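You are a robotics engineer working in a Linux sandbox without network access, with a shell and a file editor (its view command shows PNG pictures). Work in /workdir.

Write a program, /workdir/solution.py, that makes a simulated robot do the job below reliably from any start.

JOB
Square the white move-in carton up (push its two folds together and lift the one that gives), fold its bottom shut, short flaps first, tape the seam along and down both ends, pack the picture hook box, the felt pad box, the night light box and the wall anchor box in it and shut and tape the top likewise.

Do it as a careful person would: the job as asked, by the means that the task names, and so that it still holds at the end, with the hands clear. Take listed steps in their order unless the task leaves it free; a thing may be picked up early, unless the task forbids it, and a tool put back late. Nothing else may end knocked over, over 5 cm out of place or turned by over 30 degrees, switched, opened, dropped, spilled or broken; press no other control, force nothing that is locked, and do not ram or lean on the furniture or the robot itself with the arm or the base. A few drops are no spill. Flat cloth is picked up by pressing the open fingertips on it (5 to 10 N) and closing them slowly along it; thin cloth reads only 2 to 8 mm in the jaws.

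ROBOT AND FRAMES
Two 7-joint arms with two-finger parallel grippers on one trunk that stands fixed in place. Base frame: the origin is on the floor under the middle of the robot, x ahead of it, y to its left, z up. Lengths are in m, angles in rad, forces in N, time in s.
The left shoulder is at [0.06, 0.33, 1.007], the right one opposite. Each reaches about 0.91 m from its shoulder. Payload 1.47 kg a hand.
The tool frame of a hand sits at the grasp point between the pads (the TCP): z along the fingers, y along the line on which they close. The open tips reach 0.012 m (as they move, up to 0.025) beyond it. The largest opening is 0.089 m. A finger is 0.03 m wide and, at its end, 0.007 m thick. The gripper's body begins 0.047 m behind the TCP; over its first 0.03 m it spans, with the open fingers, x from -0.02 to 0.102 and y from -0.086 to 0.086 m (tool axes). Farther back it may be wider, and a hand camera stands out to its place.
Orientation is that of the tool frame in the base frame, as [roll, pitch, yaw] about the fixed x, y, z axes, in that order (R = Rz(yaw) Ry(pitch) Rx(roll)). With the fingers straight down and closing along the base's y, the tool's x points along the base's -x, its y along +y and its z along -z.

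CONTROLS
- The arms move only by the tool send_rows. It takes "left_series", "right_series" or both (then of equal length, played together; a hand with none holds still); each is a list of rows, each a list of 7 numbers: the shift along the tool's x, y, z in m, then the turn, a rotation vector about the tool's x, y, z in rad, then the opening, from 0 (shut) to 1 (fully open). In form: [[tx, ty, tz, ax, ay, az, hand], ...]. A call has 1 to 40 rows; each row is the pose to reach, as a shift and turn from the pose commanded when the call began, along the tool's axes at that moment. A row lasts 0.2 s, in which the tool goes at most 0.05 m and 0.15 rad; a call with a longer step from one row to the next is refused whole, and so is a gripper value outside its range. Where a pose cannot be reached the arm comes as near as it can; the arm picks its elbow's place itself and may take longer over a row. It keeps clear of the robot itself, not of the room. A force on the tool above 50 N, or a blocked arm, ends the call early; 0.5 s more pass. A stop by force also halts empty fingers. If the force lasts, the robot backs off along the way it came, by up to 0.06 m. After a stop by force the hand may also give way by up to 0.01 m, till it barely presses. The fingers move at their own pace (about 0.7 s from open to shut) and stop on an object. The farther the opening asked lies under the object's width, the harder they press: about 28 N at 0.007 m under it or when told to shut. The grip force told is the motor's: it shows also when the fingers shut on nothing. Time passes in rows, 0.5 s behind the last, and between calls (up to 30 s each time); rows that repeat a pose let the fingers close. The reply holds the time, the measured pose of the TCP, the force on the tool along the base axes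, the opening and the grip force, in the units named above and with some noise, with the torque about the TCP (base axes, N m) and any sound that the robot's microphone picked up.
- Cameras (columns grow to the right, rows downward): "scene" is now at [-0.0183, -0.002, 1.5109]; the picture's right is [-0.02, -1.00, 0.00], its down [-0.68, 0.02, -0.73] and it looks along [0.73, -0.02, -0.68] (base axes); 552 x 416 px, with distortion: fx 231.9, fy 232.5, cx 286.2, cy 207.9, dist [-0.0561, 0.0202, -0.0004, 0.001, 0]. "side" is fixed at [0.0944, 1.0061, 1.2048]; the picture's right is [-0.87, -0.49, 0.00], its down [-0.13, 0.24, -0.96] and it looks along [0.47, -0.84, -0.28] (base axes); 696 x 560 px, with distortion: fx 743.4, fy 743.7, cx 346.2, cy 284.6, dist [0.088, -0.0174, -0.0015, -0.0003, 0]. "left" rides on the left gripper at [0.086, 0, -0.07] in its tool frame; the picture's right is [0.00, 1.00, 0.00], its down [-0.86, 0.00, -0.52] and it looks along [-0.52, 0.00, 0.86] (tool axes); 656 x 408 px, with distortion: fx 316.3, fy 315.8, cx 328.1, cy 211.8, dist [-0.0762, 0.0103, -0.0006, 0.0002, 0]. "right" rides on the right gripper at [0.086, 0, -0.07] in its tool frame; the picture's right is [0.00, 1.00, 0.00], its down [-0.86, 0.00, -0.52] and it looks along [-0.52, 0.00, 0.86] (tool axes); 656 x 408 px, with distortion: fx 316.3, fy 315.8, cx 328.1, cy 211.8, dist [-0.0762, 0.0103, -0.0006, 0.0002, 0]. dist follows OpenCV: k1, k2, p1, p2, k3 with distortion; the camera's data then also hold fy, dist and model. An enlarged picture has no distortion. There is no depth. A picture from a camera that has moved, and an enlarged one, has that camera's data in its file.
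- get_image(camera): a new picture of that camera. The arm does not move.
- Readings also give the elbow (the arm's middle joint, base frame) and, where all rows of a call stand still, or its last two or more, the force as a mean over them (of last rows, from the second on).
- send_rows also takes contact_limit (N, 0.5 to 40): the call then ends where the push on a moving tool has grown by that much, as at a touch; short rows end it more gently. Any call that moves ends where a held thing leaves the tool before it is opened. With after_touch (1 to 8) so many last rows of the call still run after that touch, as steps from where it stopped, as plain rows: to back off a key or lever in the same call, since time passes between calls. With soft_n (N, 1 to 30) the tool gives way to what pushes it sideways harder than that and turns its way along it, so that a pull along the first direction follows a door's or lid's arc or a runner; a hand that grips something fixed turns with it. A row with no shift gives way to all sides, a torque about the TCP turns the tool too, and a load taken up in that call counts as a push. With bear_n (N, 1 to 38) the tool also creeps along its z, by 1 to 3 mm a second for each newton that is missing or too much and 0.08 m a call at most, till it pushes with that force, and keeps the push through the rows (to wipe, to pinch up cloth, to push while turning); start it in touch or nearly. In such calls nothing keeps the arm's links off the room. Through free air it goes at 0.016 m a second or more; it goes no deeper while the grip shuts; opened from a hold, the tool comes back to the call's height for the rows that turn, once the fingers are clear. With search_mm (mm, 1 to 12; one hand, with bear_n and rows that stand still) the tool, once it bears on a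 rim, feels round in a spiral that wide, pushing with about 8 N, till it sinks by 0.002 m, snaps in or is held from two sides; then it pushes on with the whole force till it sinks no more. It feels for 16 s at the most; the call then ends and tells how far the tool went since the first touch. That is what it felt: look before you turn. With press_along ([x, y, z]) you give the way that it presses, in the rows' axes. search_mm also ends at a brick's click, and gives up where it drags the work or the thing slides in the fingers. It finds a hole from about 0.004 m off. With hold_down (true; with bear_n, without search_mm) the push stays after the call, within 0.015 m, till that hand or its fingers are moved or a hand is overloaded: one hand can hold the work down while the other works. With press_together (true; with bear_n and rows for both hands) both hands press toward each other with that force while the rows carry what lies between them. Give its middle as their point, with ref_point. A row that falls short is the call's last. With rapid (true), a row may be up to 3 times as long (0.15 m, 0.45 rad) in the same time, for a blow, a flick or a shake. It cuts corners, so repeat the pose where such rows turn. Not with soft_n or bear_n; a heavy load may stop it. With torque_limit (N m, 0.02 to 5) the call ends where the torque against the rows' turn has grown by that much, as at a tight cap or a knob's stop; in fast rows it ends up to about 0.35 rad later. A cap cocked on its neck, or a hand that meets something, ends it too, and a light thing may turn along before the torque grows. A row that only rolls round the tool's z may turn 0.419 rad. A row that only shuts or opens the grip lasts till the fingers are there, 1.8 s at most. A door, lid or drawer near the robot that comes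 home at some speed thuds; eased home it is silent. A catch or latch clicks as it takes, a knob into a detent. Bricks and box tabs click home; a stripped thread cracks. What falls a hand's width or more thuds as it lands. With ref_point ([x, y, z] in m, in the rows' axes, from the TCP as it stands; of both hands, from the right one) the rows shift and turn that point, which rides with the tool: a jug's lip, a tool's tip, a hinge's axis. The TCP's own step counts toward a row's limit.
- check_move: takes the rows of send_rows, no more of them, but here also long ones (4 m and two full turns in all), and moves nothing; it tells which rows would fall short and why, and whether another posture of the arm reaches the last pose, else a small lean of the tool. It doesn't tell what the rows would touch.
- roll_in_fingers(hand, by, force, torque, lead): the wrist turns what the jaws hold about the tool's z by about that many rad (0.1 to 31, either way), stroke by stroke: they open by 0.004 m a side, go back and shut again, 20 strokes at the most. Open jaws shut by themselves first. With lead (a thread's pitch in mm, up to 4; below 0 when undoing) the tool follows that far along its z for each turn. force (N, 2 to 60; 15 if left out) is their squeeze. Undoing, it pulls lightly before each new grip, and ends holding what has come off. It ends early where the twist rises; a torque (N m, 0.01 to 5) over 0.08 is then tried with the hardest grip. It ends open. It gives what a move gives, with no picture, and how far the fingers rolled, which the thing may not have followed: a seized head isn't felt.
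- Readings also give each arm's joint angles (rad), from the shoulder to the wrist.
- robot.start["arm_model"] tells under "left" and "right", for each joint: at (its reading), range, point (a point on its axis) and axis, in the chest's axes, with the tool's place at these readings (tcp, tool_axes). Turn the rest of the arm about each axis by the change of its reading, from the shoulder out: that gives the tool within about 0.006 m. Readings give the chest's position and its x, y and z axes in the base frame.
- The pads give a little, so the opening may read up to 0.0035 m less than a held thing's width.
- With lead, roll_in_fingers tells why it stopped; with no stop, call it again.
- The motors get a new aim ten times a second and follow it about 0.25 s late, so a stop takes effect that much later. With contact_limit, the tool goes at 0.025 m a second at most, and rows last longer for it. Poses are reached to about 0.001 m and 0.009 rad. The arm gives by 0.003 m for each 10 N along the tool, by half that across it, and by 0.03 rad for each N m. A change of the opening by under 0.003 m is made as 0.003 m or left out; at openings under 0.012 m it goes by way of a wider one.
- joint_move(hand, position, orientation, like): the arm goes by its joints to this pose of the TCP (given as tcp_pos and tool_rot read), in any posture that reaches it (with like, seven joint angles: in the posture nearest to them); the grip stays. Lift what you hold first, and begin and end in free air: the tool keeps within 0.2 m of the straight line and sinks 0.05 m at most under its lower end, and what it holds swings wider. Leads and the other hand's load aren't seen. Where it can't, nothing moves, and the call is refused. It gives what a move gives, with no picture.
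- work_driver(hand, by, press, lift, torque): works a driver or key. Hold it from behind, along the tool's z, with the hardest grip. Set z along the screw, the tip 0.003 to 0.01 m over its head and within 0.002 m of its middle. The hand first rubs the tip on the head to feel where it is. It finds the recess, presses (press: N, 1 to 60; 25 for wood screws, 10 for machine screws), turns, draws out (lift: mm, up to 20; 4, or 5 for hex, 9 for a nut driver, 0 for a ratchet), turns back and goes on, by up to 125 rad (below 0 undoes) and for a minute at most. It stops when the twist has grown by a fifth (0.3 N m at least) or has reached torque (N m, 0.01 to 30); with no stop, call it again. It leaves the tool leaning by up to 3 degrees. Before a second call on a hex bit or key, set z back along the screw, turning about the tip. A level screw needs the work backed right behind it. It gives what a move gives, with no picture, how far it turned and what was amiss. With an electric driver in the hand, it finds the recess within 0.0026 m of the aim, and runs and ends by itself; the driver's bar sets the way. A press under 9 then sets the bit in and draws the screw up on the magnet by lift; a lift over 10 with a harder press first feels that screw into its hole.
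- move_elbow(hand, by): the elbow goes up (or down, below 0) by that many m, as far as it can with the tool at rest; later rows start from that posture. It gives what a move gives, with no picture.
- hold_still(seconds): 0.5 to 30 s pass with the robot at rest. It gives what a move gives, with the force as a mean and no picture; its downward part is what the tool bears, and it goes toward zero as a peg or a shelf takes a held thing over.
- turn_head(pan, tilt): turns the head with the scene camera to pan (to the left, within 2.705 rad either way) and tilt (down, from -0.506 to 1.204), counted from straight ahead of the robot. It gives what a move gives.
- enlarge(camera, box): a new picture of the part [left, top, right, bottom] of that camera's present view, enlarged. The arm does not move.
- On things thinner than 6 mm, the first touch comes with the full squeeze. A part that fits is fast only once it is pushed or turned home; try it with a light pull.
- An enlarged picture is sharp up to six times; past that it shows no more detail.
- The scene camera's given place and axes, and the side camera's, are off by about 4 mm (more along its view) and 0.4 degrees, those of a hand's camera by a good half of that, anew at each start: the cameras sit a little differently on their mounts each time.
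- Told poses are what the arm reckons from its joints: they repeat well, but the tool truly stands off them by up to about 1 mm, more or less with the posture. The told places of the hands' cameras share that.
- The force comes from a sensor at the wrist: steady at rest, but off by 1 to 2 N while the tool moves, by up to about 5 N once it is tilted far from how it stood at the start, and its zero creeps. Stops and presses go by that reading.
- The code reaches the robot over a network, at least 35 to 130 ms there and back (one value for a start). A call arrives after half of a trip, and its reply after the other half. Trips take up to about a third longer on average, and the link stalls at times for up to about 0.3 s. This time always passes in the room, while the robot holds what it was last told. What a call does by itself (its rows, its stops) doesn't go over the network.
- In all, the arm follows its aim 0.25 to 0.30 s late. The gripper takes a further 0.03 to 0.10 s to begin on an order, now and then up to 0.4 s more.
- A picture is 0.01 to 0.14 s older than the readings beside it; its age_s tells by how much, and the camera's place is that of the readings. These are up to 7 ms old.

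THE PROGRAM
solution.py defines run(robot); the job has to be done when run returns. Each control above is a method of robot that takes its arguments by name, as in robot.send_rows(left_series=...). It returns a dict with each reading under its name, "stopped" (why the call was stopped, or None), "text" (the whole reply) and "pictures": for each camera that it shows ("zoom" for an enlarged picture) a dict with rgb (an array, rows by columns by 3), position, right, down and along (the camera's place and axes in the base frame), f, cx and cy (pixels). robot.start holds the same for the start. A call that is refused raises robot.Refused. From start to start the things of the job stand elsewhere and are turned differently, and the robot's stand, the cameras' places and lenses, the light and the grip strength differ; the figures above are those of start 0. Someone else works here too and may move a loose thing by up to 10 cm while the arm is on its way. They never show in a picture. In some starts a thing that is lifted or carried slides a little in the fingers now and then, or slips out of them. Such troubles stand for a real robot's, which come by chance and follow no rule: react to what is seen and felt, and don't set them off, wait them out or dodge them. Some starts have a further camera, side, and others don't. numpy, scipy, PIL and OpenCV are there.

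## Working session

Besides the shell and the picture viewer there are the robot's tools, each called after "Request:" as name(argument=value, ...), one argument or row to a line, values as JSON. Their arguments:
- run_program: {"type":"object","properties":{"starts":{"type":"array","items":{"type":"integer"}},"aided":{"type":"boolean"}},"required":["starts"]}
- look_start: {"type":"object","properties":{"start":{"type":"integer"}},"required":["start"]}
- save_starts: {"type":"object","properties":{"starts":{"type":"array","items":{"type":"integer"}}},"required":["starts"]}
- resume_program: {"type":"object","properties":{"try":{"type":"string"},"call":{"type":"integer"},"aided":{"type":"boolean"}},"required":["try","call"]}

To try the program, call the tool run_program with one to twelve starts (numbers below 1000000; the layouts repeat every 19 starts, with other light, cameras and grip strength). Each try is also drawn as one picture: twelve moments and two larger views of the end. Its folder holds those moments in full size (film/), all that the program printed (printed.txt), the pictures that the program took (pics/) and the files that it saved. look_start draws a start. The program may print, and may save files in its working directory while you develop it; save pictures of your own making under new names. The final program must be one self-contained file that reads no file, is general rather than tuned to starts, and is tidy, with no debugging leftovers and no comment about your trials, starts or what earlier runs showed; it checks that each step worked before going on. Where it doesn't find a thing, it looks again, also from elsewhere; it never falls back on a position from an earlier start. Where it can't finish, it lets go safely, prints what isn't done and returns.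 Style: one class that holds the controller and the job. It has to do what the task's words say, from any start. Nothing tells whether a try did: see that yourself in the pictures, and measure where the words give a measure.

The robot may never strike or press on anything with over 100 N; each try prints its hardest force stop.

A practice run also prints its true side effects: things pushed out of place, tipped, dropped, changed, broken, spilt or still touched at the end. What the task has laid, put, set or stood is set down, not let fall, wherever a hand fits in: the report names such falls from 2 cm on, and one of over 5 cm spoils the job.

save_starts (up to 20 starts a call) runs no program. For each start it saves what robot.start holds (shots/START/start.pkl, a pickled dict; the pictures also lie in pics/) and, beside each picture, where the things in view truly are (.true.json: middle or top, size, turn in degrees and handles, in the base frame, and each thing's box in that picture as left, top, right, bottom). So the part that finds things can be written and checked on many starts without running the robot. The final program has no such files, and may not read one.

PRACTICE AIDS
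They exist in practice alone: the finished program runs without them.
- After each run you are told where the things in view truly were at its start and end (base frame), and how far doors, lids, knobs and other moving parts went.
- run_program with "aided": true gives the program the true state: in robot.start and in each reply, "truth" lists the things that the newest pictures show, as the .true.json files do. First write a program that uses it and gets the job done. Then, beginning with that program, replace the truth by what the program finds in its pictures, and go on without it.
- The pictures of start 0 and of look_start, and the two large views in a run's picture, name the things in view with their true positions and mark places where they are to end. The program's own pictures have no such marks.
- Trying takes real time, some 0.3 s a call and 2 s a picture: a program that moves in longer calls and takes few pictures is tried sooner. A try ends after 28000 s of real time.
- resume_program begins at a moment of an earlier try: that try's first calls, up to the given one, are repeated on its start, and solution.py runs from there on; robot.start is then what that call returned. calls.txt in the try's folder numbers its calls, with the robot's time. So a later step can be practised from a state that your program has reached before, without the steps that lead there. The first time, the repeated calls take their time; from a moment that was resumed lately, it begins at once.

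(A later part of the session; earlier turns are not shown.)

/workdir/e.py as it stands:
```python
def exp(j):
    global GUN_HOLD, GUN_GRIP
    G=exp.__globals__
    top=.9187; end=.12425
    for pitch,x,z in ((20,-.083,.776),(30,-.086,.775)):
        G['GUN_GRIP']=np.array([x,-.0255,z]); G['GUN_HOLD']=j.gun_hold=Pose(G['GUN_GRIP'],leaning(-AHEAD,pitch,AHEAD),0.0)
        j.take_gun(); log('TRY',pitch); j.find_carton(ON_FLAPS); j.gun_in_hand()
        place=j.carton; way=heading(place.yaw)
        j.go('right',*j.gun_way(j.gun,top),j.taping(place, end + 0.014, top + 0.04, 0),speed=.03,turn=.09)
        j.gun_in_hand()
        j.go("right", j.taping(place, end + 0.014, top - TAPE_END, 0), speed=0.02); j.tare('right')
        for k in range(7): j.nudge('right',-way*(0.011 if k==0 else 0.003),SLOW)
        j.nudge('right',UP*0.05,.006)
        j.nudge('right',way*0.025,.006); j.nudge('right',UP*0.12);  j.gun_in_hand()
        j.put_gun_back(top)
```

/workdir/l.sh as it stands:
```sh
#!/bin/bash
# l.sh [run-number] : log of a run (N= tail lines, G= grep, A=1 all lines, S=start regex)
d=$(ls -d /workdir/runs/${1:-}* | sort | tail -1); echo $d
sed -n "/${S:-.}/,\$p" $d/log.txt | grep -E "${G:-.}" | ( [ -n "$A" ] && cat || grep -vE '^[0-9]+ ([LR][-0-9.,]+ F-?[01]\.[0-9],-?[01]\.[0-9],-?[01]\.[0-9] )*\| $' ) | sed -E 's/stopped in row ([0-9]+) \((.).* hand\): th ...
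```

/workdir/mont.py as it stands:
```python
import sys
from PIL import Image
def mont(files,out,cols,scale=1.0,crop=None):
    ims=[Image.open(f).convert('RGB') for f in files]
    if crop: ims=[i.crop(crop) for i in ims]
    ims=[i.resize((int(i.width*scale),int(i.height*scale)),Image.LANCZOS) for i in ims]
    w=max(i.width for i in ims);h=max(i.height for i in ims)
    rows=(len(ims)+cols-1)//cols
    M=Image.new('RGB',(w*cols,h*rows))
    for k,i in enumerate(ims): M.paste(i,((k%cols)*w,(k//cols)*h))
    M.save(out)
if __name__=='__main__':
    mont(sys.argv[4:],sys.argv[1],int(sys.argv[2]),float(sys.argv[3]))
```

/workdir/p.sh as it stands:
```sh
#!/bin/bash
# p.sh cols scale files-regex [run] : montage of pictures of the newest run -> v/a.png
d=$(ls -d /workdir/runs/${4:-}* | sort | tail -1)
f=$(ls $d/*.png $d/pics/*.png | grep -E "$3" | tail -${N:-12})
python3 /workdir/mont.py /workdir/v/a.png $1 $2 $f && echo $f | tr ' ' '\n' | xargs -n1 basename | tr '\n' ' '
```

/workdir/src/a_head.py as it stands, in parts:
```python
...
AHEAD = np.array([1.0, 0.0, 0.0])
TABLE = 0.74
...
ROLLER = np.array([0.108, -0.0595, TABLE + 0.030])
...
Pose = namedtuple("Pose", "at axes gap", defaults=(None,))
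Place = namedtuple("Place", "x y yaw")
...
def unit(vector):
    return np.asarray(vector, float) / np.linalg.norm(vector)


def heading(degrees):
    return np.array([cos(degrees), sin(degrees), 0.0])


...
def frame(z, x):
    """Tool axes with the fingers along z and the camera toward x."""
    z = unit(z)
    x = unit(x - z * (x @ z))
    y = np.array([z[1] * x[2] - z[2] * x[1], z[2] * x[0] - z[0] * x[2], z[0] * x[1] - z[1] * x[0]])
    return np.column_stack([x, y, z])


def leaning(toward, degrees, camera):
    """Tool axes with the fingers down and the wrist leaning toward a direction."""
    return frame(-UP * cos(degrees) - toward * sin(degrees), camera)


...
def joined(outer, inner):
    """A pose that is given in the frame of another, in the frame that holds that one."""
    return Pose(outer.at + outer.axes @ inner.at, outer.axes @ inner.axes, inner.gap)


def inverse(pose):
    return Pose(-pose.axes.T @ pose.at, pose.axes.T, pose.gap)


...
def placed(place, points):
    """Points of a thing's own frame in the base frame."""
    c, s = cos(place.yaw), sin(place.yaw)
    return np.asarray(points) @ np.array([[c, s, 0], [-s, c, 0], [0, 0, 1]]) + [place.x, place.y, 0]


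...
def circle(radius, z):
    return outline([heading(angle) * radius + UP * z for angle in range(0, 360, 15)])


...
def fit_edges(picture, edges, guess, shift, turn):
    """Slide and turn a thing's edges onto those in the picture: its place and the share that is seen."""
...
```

```bash
cd /workdir; W=150 ./l.sh; ./p.sh 3 0.7 fit_
```

```text
/workdir/runs/056_start5
=== 0_exp call 111 t=242 carton (0.6120,-0.1415,-18.5)
112 R0.611,-0.473,1.049 F-0.1,0.2,-0.2 right hand out of reach, approached as far as the arm can: row 22 (row 22: joint 7 at its end (1 is at the shou
113 R0.611,-0.474,1.048 F-0.1,0.4,-0.4 right hand out of reach, approached as far as the arm can: row 1 (row 1: joint 7 at its end (1 is at the should
115 R0.672,-0.643,0.905 F-0.2,0.8,-0.4 | gun=0.719,-0.625,0.769/0/0
116 get_image | boar=0.799,0.133,0.744/-127/0
  fit 1 (0.7545,-0.6164,1.1) -> (0.7535,-0.6129,0.7) seen 0.79 0.2s
117 R0.671,-0.640,0.816 F-0.2,0.7,-0.5 | t-sh=1.041,-0.762,0.786/0/0
119 R0.670,-0.640,0.776 F-0.2,1.6,-2.0 w0.0219 | gun=0.719,-0.622,0.769/1/0
TRY 20
120 enlarge | ktf=1 inhand=48,-18,8/0
  fit 2 (0.6120,-0.1415,-18.5) -> (0.6145,-0.1410,-20.4) seen 0.72 0.1s
  fit 3 (0.0000,0.0000,0.0) -> (0.0005,0.0038,-9.6) seen 0.60 0.2s
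122 R0.590,-0.518,1.061 F0.2,-0.8,4.0 w0.0219 | inhand=48,-18,6/0
123 R0.775,-0.208,1.149 F0.1,-1.6,4.3 w0.0219 | inhand=48,-16,6/-1
  fit 4 (0.0000,0.0000,0.0) -> (-0.0059,-0.0162,4.9) seen 0.64 0.2s
125 R0.775,-0.207,1.049 F0.2,-1.5,4.3 w0.0219 | inhand=48,-18,6/-1
126 R0.765,-0.204,1.049 F-2.5,0.6,-0.2 w0.0219 | 
127 R0.763,-0.204,1.050 F-2.9,1.4,0.0 w0.0219 | 
128 R0.761,-0.204,1.050 F-3.8,1.6,-0.5 w0.0219 | inhand=48,-18,6/0
129 R0.758,-0.203,1.050 F-4.6,2.0,-0.7 w0.0225 | inhand=48,-18,6/-1
130 R0.756,-0.203,1.050 F-5.1,1.6,0.4 w0.0228 | 
131 R0.753,-0.201,1.050 F-5.3,1.9,-0.3 w0.0231 | inhand=48,-18,6/0
132 R0.751,-0.200,1.050 F-5.4,1.9,-0.3 w0.0240 | inhand=48,-20,6/0
133 R0.750,-0.200,1.099 F-4.2,1.7,0.7 w0.0240 heard: rip, rip | inhand=48,-20,6/-1
134 R0.771,-0.206,1.099 F0.0,-0.1,0.3 w0.0219 | inhand=50,-18,6/-1
135 R0.771,-0.205,1.219 F-0.1,-0.1,0.1 w0.0219 heard: snap | inhand=50,-18,6/0
  fit 5 (0.0000,0.0000,0.0) -> (-0.0047,-0.0165,4.3) seen 0.69 0.2s
137 R0.562,-0.559,0.852 F-0.1,0.8,-1.0 w0.0219 | inhand=52,-16,10/4
138 R0.567,-0.552,0.814 F-0.6,1.0,-0.7 w0.0219 | inhand=52,-18,10/4
139 R0.671,-0.640,0.776 F0.4,1.8,-2.6 w0.0219 | gun=0.721,-0.623,0.769/0/1
140 R0.670,-0.640,0.777 F-0.1,1.6,-4.4 | gun=0.721,-0.623,0.769/0/0
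141 R0.670,-0.640,0.895 F0.1,1.8,-4.1 | 
142 R0.668,-0.639,0.905 F-0.3,1.5,-5.0 | 
  fit 6 (0.7535,-0.6129,0.7) -> (0.7558,-0.6119,0.6) seen 0.86 0.2s
144 L0.556,-0.126,0.942 F1.0,-0.4,-14.0 w0.0627 R0.670,-0.638,0.815 F0.3,1.5,-4.7 | 
146 R0.670,-0.639,0.775 F-0.8,1.0,-0.4 w0.0219 | gun=0.721,-0.622,0.769/0/0
TRY 30
147 enlarge | inhand=52,-16,6/0
  fit 7 (0.6145,-0.1410,-20.4) -> (0.6150,-0.1415,-20.4) seen 0.71 0.1s
  fit 8 (0.0000,0.0000,0.0) -> (0.0009,0.0092,-12.9) seen 0.63 0.2s
149 R0.589,-0.516,1.063 F-0.5,-0.5,4.7 w0.0219 | inhand=52,-16,6/-1
150 R0.776,-0.205,1.151 F-0.2,-1.8,4.7 w0.0219 | 
  fit 9 (0.0000,0.0000,0.0) -> (-0.0083,-0.0141,3.0) seen 0.69 0.2s
152 R0.776,-0.207,1.052 F-0.4,-1.3,4.7 w0.0219 | 
153 R0.766,-0.203,1.052 F-1.8,0.7,0.0 w0.0219 | inhand=52,-18,6/-1
154 R0.764,-0.202,1.052 F-2.3,1.2,0.2 w0.0219 | inhand=50,-18,6/0
155 R0.762,-0.201,1.053 F-3.6,1.3,-0.4 w0.0219 | inhand=52,-18,6/0
156 R0.760,-0.202,1.053 F-4.8,1.9,-0.3 w0.0225 | 
157 R0.757,-0.200,1.054 F-5.4,1.6,0.2 w0.0228 | 
158 R0.755,-0.200,1.053 F-5.8,1.9,-0.3 w0.0231 | inhand=52,-20,6/-1
159 R0.752,-0.199,1.053 F-5.4,1.5,0.3 w0.0237 | 
160 R0.751,-0.198,1.101 F-4.8,1.9,0.4 w0.0240 heard: rip, rip | 
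161 R0.772,-0.205,1.101 F0.2,-0.1,-0.2 w0.0219 | inhand=52,-18,6/-1
162 R0.771,-0.205,1.220 F-0.2,-0.6,0.1 w0.0219 heard: snap | 
  fit 10 (0.0000,0.0000,0.0) -> (-0.0066,-0.0129,0.8) seen 0.73 0.2s
164 R0.560,-0.558,0.851 F-0.1,1.3,-1.2 w0.0219 | inhand=54,-18,6/1
165 R0.565,-0.550,0.813 F-0.1,1.1,-1.1 w0.0219 | inhand=52,-16,6/0
166 R0.667,-0.640,0.775 F-0.4,1.0,-1.6 w0.0219 | gun=0.720,-0.622,0.769/0/0
167 R0.667,-0.640,0.775 F-0.2,1.5,-5.1 | gun=0.720,-0.623,0.769/1/0
168 R0.667,-0.639,0.894 F-0.1,1.5,-5.0 | 
=== end call 168 t=356 carton (0.6150,-0.1415,-20.4)
fit_001.png fit_002.png fit_003.png fit_004.png fit_005.png fit_006.png fit_007.png fit_008.png fit_009.png fit_010.png 
```

View /workdir/v/a.png

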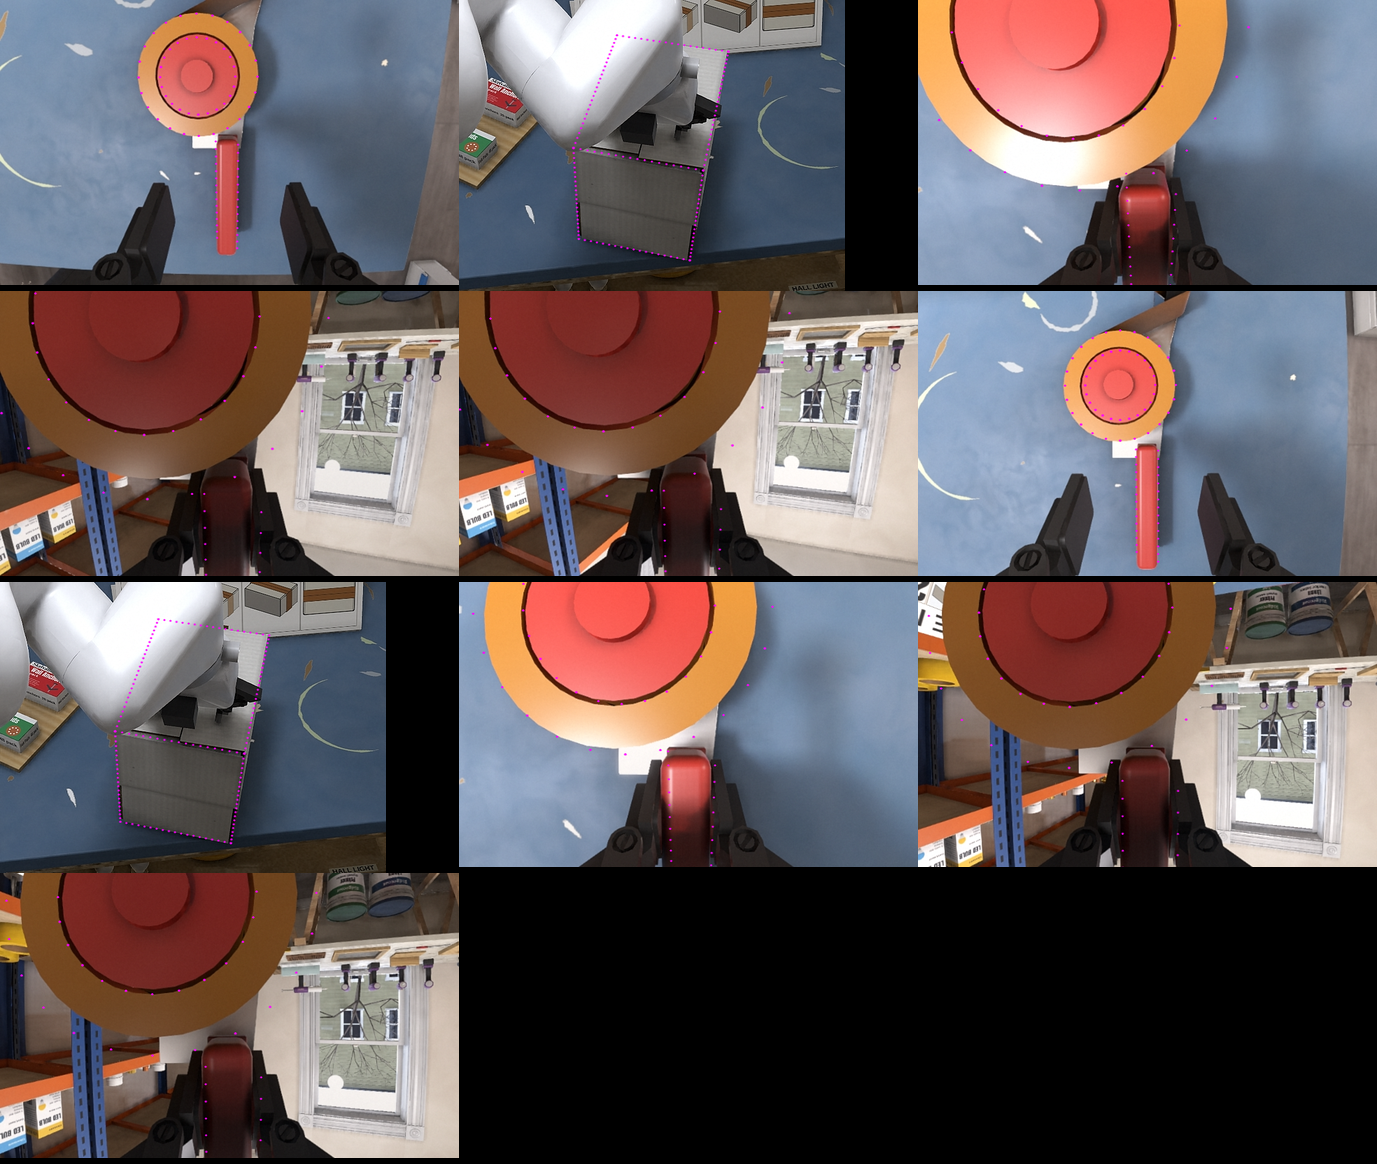

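```bash
cd /workdir; ls runs/056_start5/pics | grep right.png | tr '\n' ' '; cat runs/056_start5/pics/$(ls runs/056_start5/pics | grep right.json | tail -1) | tr -d ' \n'; echo; cat > t.py <<'E'
import json,glob,numpy as np,cv2
from PIL import Image
exec(open('src/a_head.py').read())
def load(f):
    j=json.load(open(f[:-4]+'.json')); j['rgb']=np.array(Image.open(f).convert('RGB')); return j
fs=sorted(glob.glob('runs/056_start5/pics/*right.png'))[-8:]
CAM=Pose(np.array([0.086,0,-0.07]),None)
for f,(pitch,x,z) in zip(fs[1:4]+fs[5:8],[(20,-.083,.776)]*3+[(30,-.086,.775)]*3):
    p=load(f)
    hold=Pose(np.array([x,-.0255,z]),leaning(-AHEAD,pitch,AHEAD))
    al=unit([-0.52,0,0.86]); dn=unit([-0.86,0,-0.52]); rt=np.array([0,1.,0])
    pads=Pose(hold.at,frame(heading(90),AHEAD)); T=joined(inverse(pads),hold)
    p.update(position=T.at+T.axes@CAM.at,along=T.axes@al,down=T.axes@dn,right=T.axes@rt)
    out=[]
    for r2 in (0.036,0.037,0.038):
        E=circle(0.054,TABLE+.055)+circle(r2,TABLE+.055)
        edges=[(np.array(e)-pads.at)@pads.axes for e in E if e[0][0]<0.0]
        for turn in (0,10):
            s,seen=fit_edges(p,edges,Place(0,0,0),0.012,turn)
            rl=placed(s,(ROLLER-pads.at)@pads.axes)-(ROLLER-pads.at)@pads.axes
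            out.append('%5.1f %5.1f %5.1f s%.2f'%(s.x*1e3,s.y*1e3,s.yaw,seen))
    print(f[-13:],' | '.join(out))
E
python3 t.py
```

```text
146_right.png 151_right.png 155_right.png 168_right.png 176_right.png 181_right.png 185_right.png 197_right.png {"position":[0.7353,-0.302,1.1821],"right":[-0.9364,0.3508,0.0018],"down":[-0.0046,-0.0175,0.9998],"along":[0.3508,0.9363,0.018],"f":316.3,"cx":328.1,"cy":211.8,"fy":315.8,"dist":[-0.0762,0.0103,-0.0006,0.0002,0],"model":"radial","age_s":0.047}
151_right.png   0.8  -2.9  -3.2 s0.59 |   0.8  -2.9  -3.2 s0.59 |   0.1  -8.2   2.2 s0.66 |   0.1  -8.2   2.2 s0.66 |   0.3 -10.7   4.5 s0.62 |   0.0 -13.4   7.1 s0.64
155_right.png   0.3  -2.2  -4.1 s0.66 |   0.2  -0.8  -5.0 s0.65 |   0.0  -8.9   1.9 s0.70 |   0.0  -8.9   1.9 s0.70 |  -0.2 -11.0   4.4 s0.68 |   0.0 -13.3   6.3 s0.76
168_right.png   0.2  -9.8   1.6 s0.61 |   0.2  -9.8   1.6 s0.61 |   1.6  -8.8   1.0 s0.68 |   1.6  -8.8   1.0 s0.68 |   1.7 -11.9   3.9 s0.68 |   1.3 -14.3   6.4 s0.68
181_right.png  -0.6  -1.1  -3.4 s0.58 |  -1.4  -4.5  -0.5 s0.60 |  -2.0  -9.3   3.8 s0.63 |  -2.1 -10.1   4.5 s0.66 |  -0.2  -6.9   1.1 s0.52 |  -2.3 -14.5   8.5 s0.65
185_right.png  -1.1  -2.1  -3.0 s0.58 |  -0.8  -4.2  -1.6 s0.57 |  -1.6  -7.2   1.4 s0.65 |  -1.7  -7.4   1.5 s0.64 |  -1.7  -9.3   3.4 s0.65 |  -2.7 -14.1   7.8 s0.68
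197_right.png  -0.2  -3.9  -2.9 s0.58 |   1.5  -0.2  -6.7 s0.62 |  -0.5  -8.4   1.1 s0.62 |  -0.8 -10.4   2.7 s0.67 |   0.0 -10.2   1.9 s0.67 |  -1.4 -14.7   7.1 s0.68
```

```bash
cd /workdir; ls; wc -l src/*; cat build.sh; cat l.sh; cat a.sh; cat p.sh; cat src/a_head.py
```

```text
__pycache__
a.sh
build.sh
cam.py
e.py
exp1.py
ih.py
kin.py
l.sh
lib.py
lib0.py
m.sh
mont.py
p.sh
pics
plan.py
runs
shots
solution.py
src
start0
summ.py
t.py
v
  371 src/a_head.py
  163 src/b_ctrl.py
  153 src/c_see.py
  492 src/d_job.py
   86 src/z_dev.py
 1265 total
#!/bin/bash
# build.sh                       -> final solution.py
# build.sh STATE step step ...   -> dev solution.py (STATE = - or run:name)
cd /workdir
if [ $# = 0 ]; then cat src/[a-y]_*.py > solution.py; else
  st=$1; shift
  [ "$st" = - ] && st="" || st=$(ls /workdir/runs/${st%%:*}_*/state_*${st##*:}*.pkl | head -1)
  cat src/[a-z]_*.py e.py > solution.py
  python3 - "$st" "$@" >> solution.py <<'PY'
import sys
print('STATE=%r\nSTEPS=%r'%(sys.argv[1],sys.argv[2:]))
PY
  [ -n "$st" ] && grep -h "=== $(basename $st .pkl | cut -c7-)" $(dirname $st)/log.txt
fi
python3 -m py_compile solution.py
#!/bin/bash
# l.sh [run-number] : log of a run (N= tail lines, G= grep, A=1 all lines, S=start regex)
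d=$(ls -d /workdir/runs/${1:-}* | sort | tail -1); echo $d
sed -n "/${S:-.}/,\$p" $d/log.txt | grep -E "${G:-.}" | ( [ -n "$A" ] && cat || grep -vE '^[0-9]+ ([LR][-0-9.,]+ F-?[01]\.[0-9],-?[01]\.[0-9],-?[01]\.[0-9] )*\| $' ) | sed -E 's/stopped in row ([0-9]+) \((.).* hand\): the held thing left.*measured one/LEFT-TOOL \2/' | cut -c1-${W:-230} | tail -${N:-100}
#!/bin/bash
# a.sh [run-number] : l.sh for every start of a run
n=${1:-$(ls /workdir/runs | sort | tail -1 | cut -c1-3)}
for d in $(ls /workdir/runs | grep "^$n" | sort -V); do d2=/workdir/runs/$d; echo "## $d"
sed -n "/${S:-.}/,\$p" $d2/log.txt | grep -E "${G:-.}" | ( [ -n "$A" ] && cat || grep -vE '^[0-9]+ ([LR][-0-9.,]+ F-?[01]\.[0-9],-?[01]\.[0-9],-?[01]\.[0-9] )*\| $' ) | sed -E 's/stopped in row ([0-9]+) \((.).* hand\): the held thing left.*measured one/LEFT-TOOL \2/' | cut -c1-${W:-230} | tail -${N:-100}; done
#!/bin/bash
# p.sh cols scale files-regex [run] : montage of pictures of the newest run -> v/a.png
d=$(ls -d /workdir/runs/${4:-}* | sort | tail -1)
f=$(ls $d/*.png $d/pics/*.png | grep -E "$3" | tail -${N:-12})
python3 /workdir/mont.py /workdir/v/a.png $1 $2 $f && echo $f | tr ' ' '\n' | xargs -n1 basename | tr '\n' ' '
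"""Square up a flat carton, tape its bottom, pack four small boxes and tape its top."""
import math
import re
from collections import namedtuple

import cv2
import numpy as np
from scipy.spatial.transform import Rotation

HANDS = ("left", "right")
UP = np.array([0.0, 0.0, 1.0])
AHEAD = np.array([1.0, 0.0, 0.0])
TABLE = 0.74

# The carton: walls between their creases, card and flaps.
LENGTH, WIDTH, HEIGHT, CARD, FLAP = 0.22, 0.15, 0.102, 0.0035, 0.075
SHORT_HINGE = HEIGHT / 2 - 0.004          # above the walls' middle
FLAT = (LENGTH + WIDTH, HEIGHT + 2 * FLAP)
FLAT_TOP = TABLE + 0.008
ON_FLAPS = TABLE + FLAP + HEIGHT / 2      # height of the walls' middle, bottom up
ON_END = TABLE + (LENGTH + CARD) / 2      # the same, standing on an end
UPRIGHT = TABLE + (HEIGHT + CARD) / 2     # the same, standing on its bottom

# The boxes in packing order, and the top of the board that they lie on.
BOXES = {
    "picture hook box": (0.082, 0.052, 0.034),
    "felt pad box": (0.084, 0.048, 0.028),
    "night light box": (0.078, 0.056, 0.038),
    "wall anchor box": (0.080, 0.050, 0.033),
}
BOARD = TABLE + 0.009

# The tape gun lying on its side; x runs from the middle of its roll toward its tip.
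GUN_GRIP = np.array([-0.083, -0.0255, TABLE + 0.036])
GUN_PITCH = 20                            # of the fingers, whose pads then cover more of the handle
GUN_RIM = np.array([0.106, -0.064, TABLE + 0.001])   # what it leans on when it is tilted
ROLLER = np.array([0.108, -0.0595, TABLE + 0.030])
ROLLER_RADIUS = 0.0125
TAPE_END = 0.06                           # how far the tape goes down an end wall

OPEN = 0.089
FAST, EASY, SLOW = 0.04, 0.012, 0.004     # metres a row
SHOULDERS = {"left": np.array([0.06, 0.33, 1.007]), "right": np.array([0.06, -0.33, 1.007])}
PARKED = {"left": np.array([0.30, 0.47, 1.08]), "right": np.array([0.30, -0.56, 1.08])}
LEAST_TWIST = {"left": -225.0, "right": -170.0}

MAP_CORNER, MAP_CELL, MAP_SHAPE = np.array([0.25, -0.9]), 0.004, (220, 380)

Pose = namedtuple("Pose", "at axes gap", defaults=(None,))
Place = namedtuple("Place", "x y yaw")
Shape = namedtuple("Shape", "base rise flaps", defaults=((),))


class Trouble(Exception):
    """A step has not worked."""


class Moved(Trouble):
    """A thing is no longer where it was seen."""


class OutOfReach(Trouble):
    """An arm has fallen short of its pose."""


def sin(degrees):
    return math.sin(math.radians(degrees))


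def cos(degrees):
    return math.cos(math.radians(degrees))


def wrap(degrees, period=360.0):
    return (degrees + period / 2) % period - period / 2


def unit(vector):
    return np.asarray(vector, float) / np.linalg.norm(vector)


def heading(degrees):
    return np.array([cos(degrees), sin(degrees), 0.0])


def bearing(vector):
    return math.degrees(math.atan2(vector[1], vector[0]))


def point(place, along=0.0, across=0.0, z=0.0):
    """A point given in the frame of a thing on the table; z is its height above the floor."""
    c, s = cos(place.yaw), sin(place.yaw)
    return np.array([place.x + along * c - across * s, place.y + along * s + across * c, z])


def between(start, end, share):
    return Place(*(a + (b - a) * share for a, b in zip(start, end)))


def apart(one, other):
    return math.hypot(one.x - other.x, one.y - other.y)


def frame(z, x):
    """Tool axes with the fingers along z and the camera toward x."""
    z = unit(z)
    x = unit(x - z * (x @ z))
    y = np.array([z[1] * x[2] - z[2] * x[1], z[2] * x[0] - z[0] * x[2], z[0] * x[1] - z[1] * x[0]])
    return np.column_stack([x, y, z])


def leaning(toward, degrees, camera):
    """Tool axes with the fingers down and the wrist leaning toward a direction."""
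    return frame(-UP * cos(degrees) - toward * sin(degrees), camera)


def finger_reach(gap):
    """How far the fingertips stand beyond the TCP at this opening."""
    return math.sqrt(0.055 ** 2 - (gap / 2 - 0.009) ** 2) - 0.0298


def tips_at(at, axes, gap=0.0):
    """The pose that has the middle between the fingertips at this point."""
    return Pose(at - axes[:, 2] * finger_reach(gap), axes, gap)


def touching(at, normal, axes, gap=0.0):
    """The pose whose fingertips just touch the face that has this point and normal."""
    depth = 0.014 * abs(axes[:, 0] @ normal) + (gap / 2 + 0.007) * abs(axes[:, 1] @ normal)
    return tips_at(at + normal * depth, axes, gap)


def shifted(pose, by):
    return pose._replace(at=pose.at + by)


def joined(outer, inner):
    """A pose that is given in the frame of another, in the frame that holds that one."""
    return Pose(outer.at + outer.axes @ inner.at, outer.axes @ inner.axes, inner.gap)


def inverse(pose):
    return Pose(-pose.axes.T @ pose.at, pose.axes.T, pose.gap)


def lying_pose(place):
    return Pose(point(place), frame(UP, heading(place.yaw)))


def swing_twist(axes):
    """Split tool axes into the tilt from straight down and the camera's heading."""
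    z = axes[:, 2]
    level = math.hypot(z[0], z[1])
    swing = np.array([z[1], -z[0], 0.0]) * (math.atan2(level, -z[2]) / max(level, 1e-9))
    return swing, bearing(Rotation.from_rotvec(-swing).apply(axes[:, 0]))


def from_swing_twist(swing, twist):
    return Rotation.from_rotvec(swing).as_matrix() @ frame(-UP, heading(twist))


def turn_between(one, other):
    return Rotation.from_matrix(one.T @ other).as_rotvec()


def spare_reach(hand, pose):
    """How far the wrist stays inside the range of its arm, neither stretched nor folded."""
    z = pose.axes[:, 2]
    offset = pose.at - 0.247 * z - SHOULDERS[hand]
    axial = offset @ z
    span = np.hypot(axial, np.sqrt(np.maximum((offset ** 2).sum(-1) - axial ** 2, 0.0)) - 0.076)
    return np.minimum(0.645 - span, span - 0.14)


def within_reach(hand, pose):
    """A pose in free air, drawn toward the shoulder as far as the arm needs."""
    back = unit((SHOULDERS[hand] - pose.at) * [1, 1, 0])
    for distance in np.arange(0.0, 0.2, 0.005):
        if spare_reach(hand, shifted(pose, back * distance)) > 0.012:
            return shifted(pose, back * distance)
    return pose


def project(picture, points):
    """Pixels (column, row) of points in the base frame."""
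    offset = np.asarray(points, float) - np.asarray(picture["position"])
    depth = np.maximum(offset @ np.asarray(picture["along"]), 1e-3)
    x = np.clip(offset @ np.asarray(picture["right"]) / depth, -2.0, 2.0)
    y = np.clip(offset @ np.asarray(picture["down"]) / depth, -2.0, 2.0)
    if picture.get("dist") is not None:
        k1, k2, p1, p2, k3 = picture["dist"]
        r = x * x + y * y
        bulge = 1 + r * (k1 + r * (k2 + r * k3))
        x, y = (x * bulge + 2 * p1 * x * y + p2 * (r + 2 * x * x),
                y * bulge + 2 * p2 * x * y + p1 * (r + 2 * y * y))
    return np.stack([picture["cx"] + picture["f"] * x,
                     picture["cy"] + (picture.get("fy") or picture["f"]) * y], -1)


def sample(image, pixels, border=cv2.BORDER_REPLICATE):
    pixels = np.atleast_2d(pixels).astype(np.float32)
    grid = pixels if pixels.ndim == 3 else pixels[None]
    values = cv2.remap(image, grid[..., 0], grid[..., 1], cv2.INTER_LINEAR, borderMode=border)
    return values if pixels.ndim == 3 else values[0]


def placed(place, points):
    """Points of a thing's own frame in the base frame."""
    c, s = cos(place.yaw), sin(place.yaw)
    return np.asarray(points) @ np.array([[c, s, 0], [-s, c, 0], [0, 0, 1]]) + [place.x, place.y, 0]


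def local(place, points):
    """Points of the base frame along and across a thing."""
    offset = points - point(place)
    return offset @ heading(place.yaw), offset @ heading(place.yaw + 90)


def lattice(xs, ys, z):
    x, y = np.meshgrid(xs, ys, indexing="ij")
    return np.stack([x, y, np.full_like(x, z)], -1)


def patch(back, front, right, left):
    """Points that fill a rectangle in a thing's own frame."""
    along, across = (np.linspace(a, b, 2 + int((b - a) / 0.03)) for a, b in ((back, front), (right, left)))
    return lattice(along, across, 0.0).reshape(-1, 3)


def plan_view(picture, z):
    """The picture as a map of the level plane at height z; black where it is not seen."""
    xs, ys = (MAP_CORNER[i] + MAP_CELL * np.arange(MAP_SHAPE[i]) for i in range(2))
    return sample(picture["rgb"], project(picture, lattice(xs, ys, z)), cv2.BORDER_CONSTANT)


def colours(rgb):
    """Masks of the colours that tell the things apart."""
    r, g, b = np.moveaxis(np.log(rgb.astype(np.float32) + 8), -1, 0)
    seen = rgb.max(-1) > 0
    return {
        "blue": (b - r > 0.22) & (b - g > 0.05),
        "white": (abs(b - r) < 0.22) & (abs(g - r) < 0.15) & (g > math.log(105)),
        "red": (r - g > 0.7) & (g - b < 0.25),
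        "orange": (r - b > 0.75) & (g - b > 0.3) & (r - g > 0.28),
        "yellow": (g - b > 0.85) & (r - g < 0.28),
        "green": (g - r > 0.3) & (g - b > 0.1),
        "black": seen & (rgb.max(-1) < 50),
        "seen": seen,
    }


def best_match(layers, stencil, radius, yaws):
    """Place and score of the best match of a stencil, which gives one weight map a layer."""
    cells = np.arange(-round(radius / MAP_CELL), round(radius / MAP_CELL) + 1) * MAP_CELL
    x, y = np.meshgrid(cells, cells, indexing="ij")
    best = (-np.inf, None)
    for yaw in yaws:
        weights = stencil(x * cos(yaw) + y * sin(yaw), y * cos(yaw) - x * sin(yaw))
        score = sum(cv2.filter2D(layer.astype(np.float32), -1, np.float32(weight / weight.sum()),
                                 borderType=cv2.BORDER_CONSTANT)
                    for layer, weight in zip(layers, weights)) / len(layers)
        cell = np.unravel_index(score.argmax(), score.shape)
        if score[cell] > best[0]:
            best = (float(score[cell]), Place(*(MAP_CORNER + MAP_CELL * np.array(cell)), float(yaw)))
    return best[1], best[0]


def outline(corners, closed=True):
    corners = [np.asarray(corner, float) for corner in corners]
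    return list(zip(corners, corners[1:] + corners[:1] * closed))


def rectangle(length, width, z):
    return outline([(a * length / 2, b * width / 2, z) for a, b in ((1, 1), (-1, 1), (-1, -1), (1, -1))])


def circle(radius, z):
    return outline([heading(angle) * radius + UP * z for angle in range(0, 360, 15)])


FLAT_EDGES = rectangle(*FLAT, FLAT_TOP)
GUN_EDGES = circle(0.054, TABLE + 0.055) + circle(0.034, TABLE + 0.055) + [
    (np.array([-0.185, side, z]), np.array([-0.065, side, z])) for side, z in ((-0.0375, TABLE + 0.04), (-0.0135, TABLE + 0.02))]
GUN_HOLD = Pose(GUN_GRIP, leaning(-AHEAD, GUN_PITCH, AHEAD), 0.0)


def block(length, width, height, foot=TABLE):
    return Shape(np.array([corner for corner, _ in rectangle(length, width, foot)]), UP * height)


def tube(angle):
    """The carton on its side with its end walls raised by this angle, in the frame of the flat."""
    fold = np.array([-FLAT[0] / 2, -FLAT[1] / 2, TABLE + CARD / 2])
    wall = np.array([WIDTH * cos(angle), 0.0, WIDTH * sin(angle) + CARD])
    return Shape(fold + [0 * AHEAD, LENGTH * AHEAD, LENGTH * AHEAD + wall, wall], np.array([0.0, FLAT[1], 0.0]))


def standing(middle, long=None, short=None, shear=0):
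    """The carton with its walls' middle at this height and those upper flaps that have an angle."""
    base, rise, _ = block(LENGTH + CARD, WIDTH + CARD, middle + HEIGHT / 2 - TABLE)
    base[:, 0] += base[:, 1] * sin(shear)
    flaps = [(a, b, FLAP * (UP * cos(angle) - unit((a + b) * [1, 1, 0]) * sin(angle)))
             for (a, b), angle in zip(outline(base + rise), (long, short, long, short)) if angle is not None]
    return Shape(base, rise, flaps)


def seen_edges(picture, place, shape):
    """The edges of those faces of a prism that look toward the camera, and the outlines of its flaps."""
    def keyed(lines):
        return {tuple(np.round(a + b, 4)): (a, b) for a, b in lines}

    base, rise, flaps = shape
    eye = np.array([*local(place, np.asarray(picture["position"])), picture["position"][2]])
    edges = {}
    for face in [base, base + rise] + [np.array([a, b, b + rise, a + rise]) for a, b in outline(base)]:
        normal = unit(np.cross(face[1] - face[0], face[2] - face[1]))
        normal *= np.sign(normal @ (face.mean(0) - base.mean(0) - rise / 2))
        if normal @ unit(eye - face.mean(0)) > 0.08:
            edges.update(keyed(outline(face)))
    for a, b, flap in flaps:
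        edges.pop(*keyed([(a, b)]), None)
        edges.update(keyed(outline([a, a + flap, b + flap, b], closed=False)))
    return list(edges.values())


def fit_edges(picture, edges, guess, shift, turn):
    """Slide and turn a thing's edges onto those in the picture: its place and the share that is seen."""
    points, directions = [], []
    spacing = sum(np.linalg.norm(b - a) for a, b in edges) / 130
    for a, b in edges:
        count = max(1, round(np.linalg.norm(b - a) / spacing))
        points += [a + (b - a) * (i + 0.5) / count for i in range(count)]
        directions += [unit(b - a)] * count
    points, directions = np.array(points), np.array(directions)
    size = np.sqrt((points[:, :2] ** 2).sum(1).mean())
    metres = np.linalg.norm(placed(guess, points.mean(0)) - picture["position"]) / picture["f"]
    image = np.log(picture["rgb"].astype(np.float32) + 25)

    def contrast(view, place, offsets, across):
        pixels = project(picture, placed(place, points)[None] + offsets[:, None])
        tangent = project(picture, placed(place, points + 0.001 * directions)) - project(picture, placed(place, points))
        normal = tangent[:, ::-1] * [1, -1] * across / (np.linalg.norm(tangent, axis=1, keepdims=True) + 1e-9)
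        jump = np.linalg.norm(sample(view, pixels + normal) - sample(view, pixels - normal), axis=-1)
        return jump / (jump + 0.25)

    step = max(min(shift / 5, size / 22), 0.8 * metres)
    leads = [guess]
    while True:
        across = max(1.2, step / metres)
        view = cv2.GaussianBlur(image, (0, 0), 0.6 * across)
        span = np.arange(-round(shift / step), round(shift / step) + 1) * step
        offsets = lattice(span, span, 0.0).reshape(-1, 3)
        yaw_step = math.degrees(step / size)
        found = []
        for lead in leads:
            trials = []
            for k in range(-round(turn / yaw_step), round(turn / yaw_step) + 1):
                trial = lead._replace(yaw=lead.yaw + k * yaw_step)
                scores = contrast(view, trial, offsets, across).mean(1)
                trials += [(scores[i], Place(trial.x + offsets[i, 0], trial.y + offsets[i, 1], trial.yaw))
                           for i in np.argsort(scores)[-12:]]
            found += trials
        leads = []
        for _, place in sorted(found, reverse=True):
            if len(leads) < 4 and all(apart(place, other) + size * abs(math.radians(place.yaw - other.yaw))
                                      > 2.5 * step for other in leads):
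                leads.append(place)
        if step < 0.6 * metres:
            seen = contrast(view, leads[0], np.zeros((1, 3)), 1.5) > 0.25
            return leads[0], float(seen.mean())
        shift, turn, step = step, yaw_step, step / 2
```

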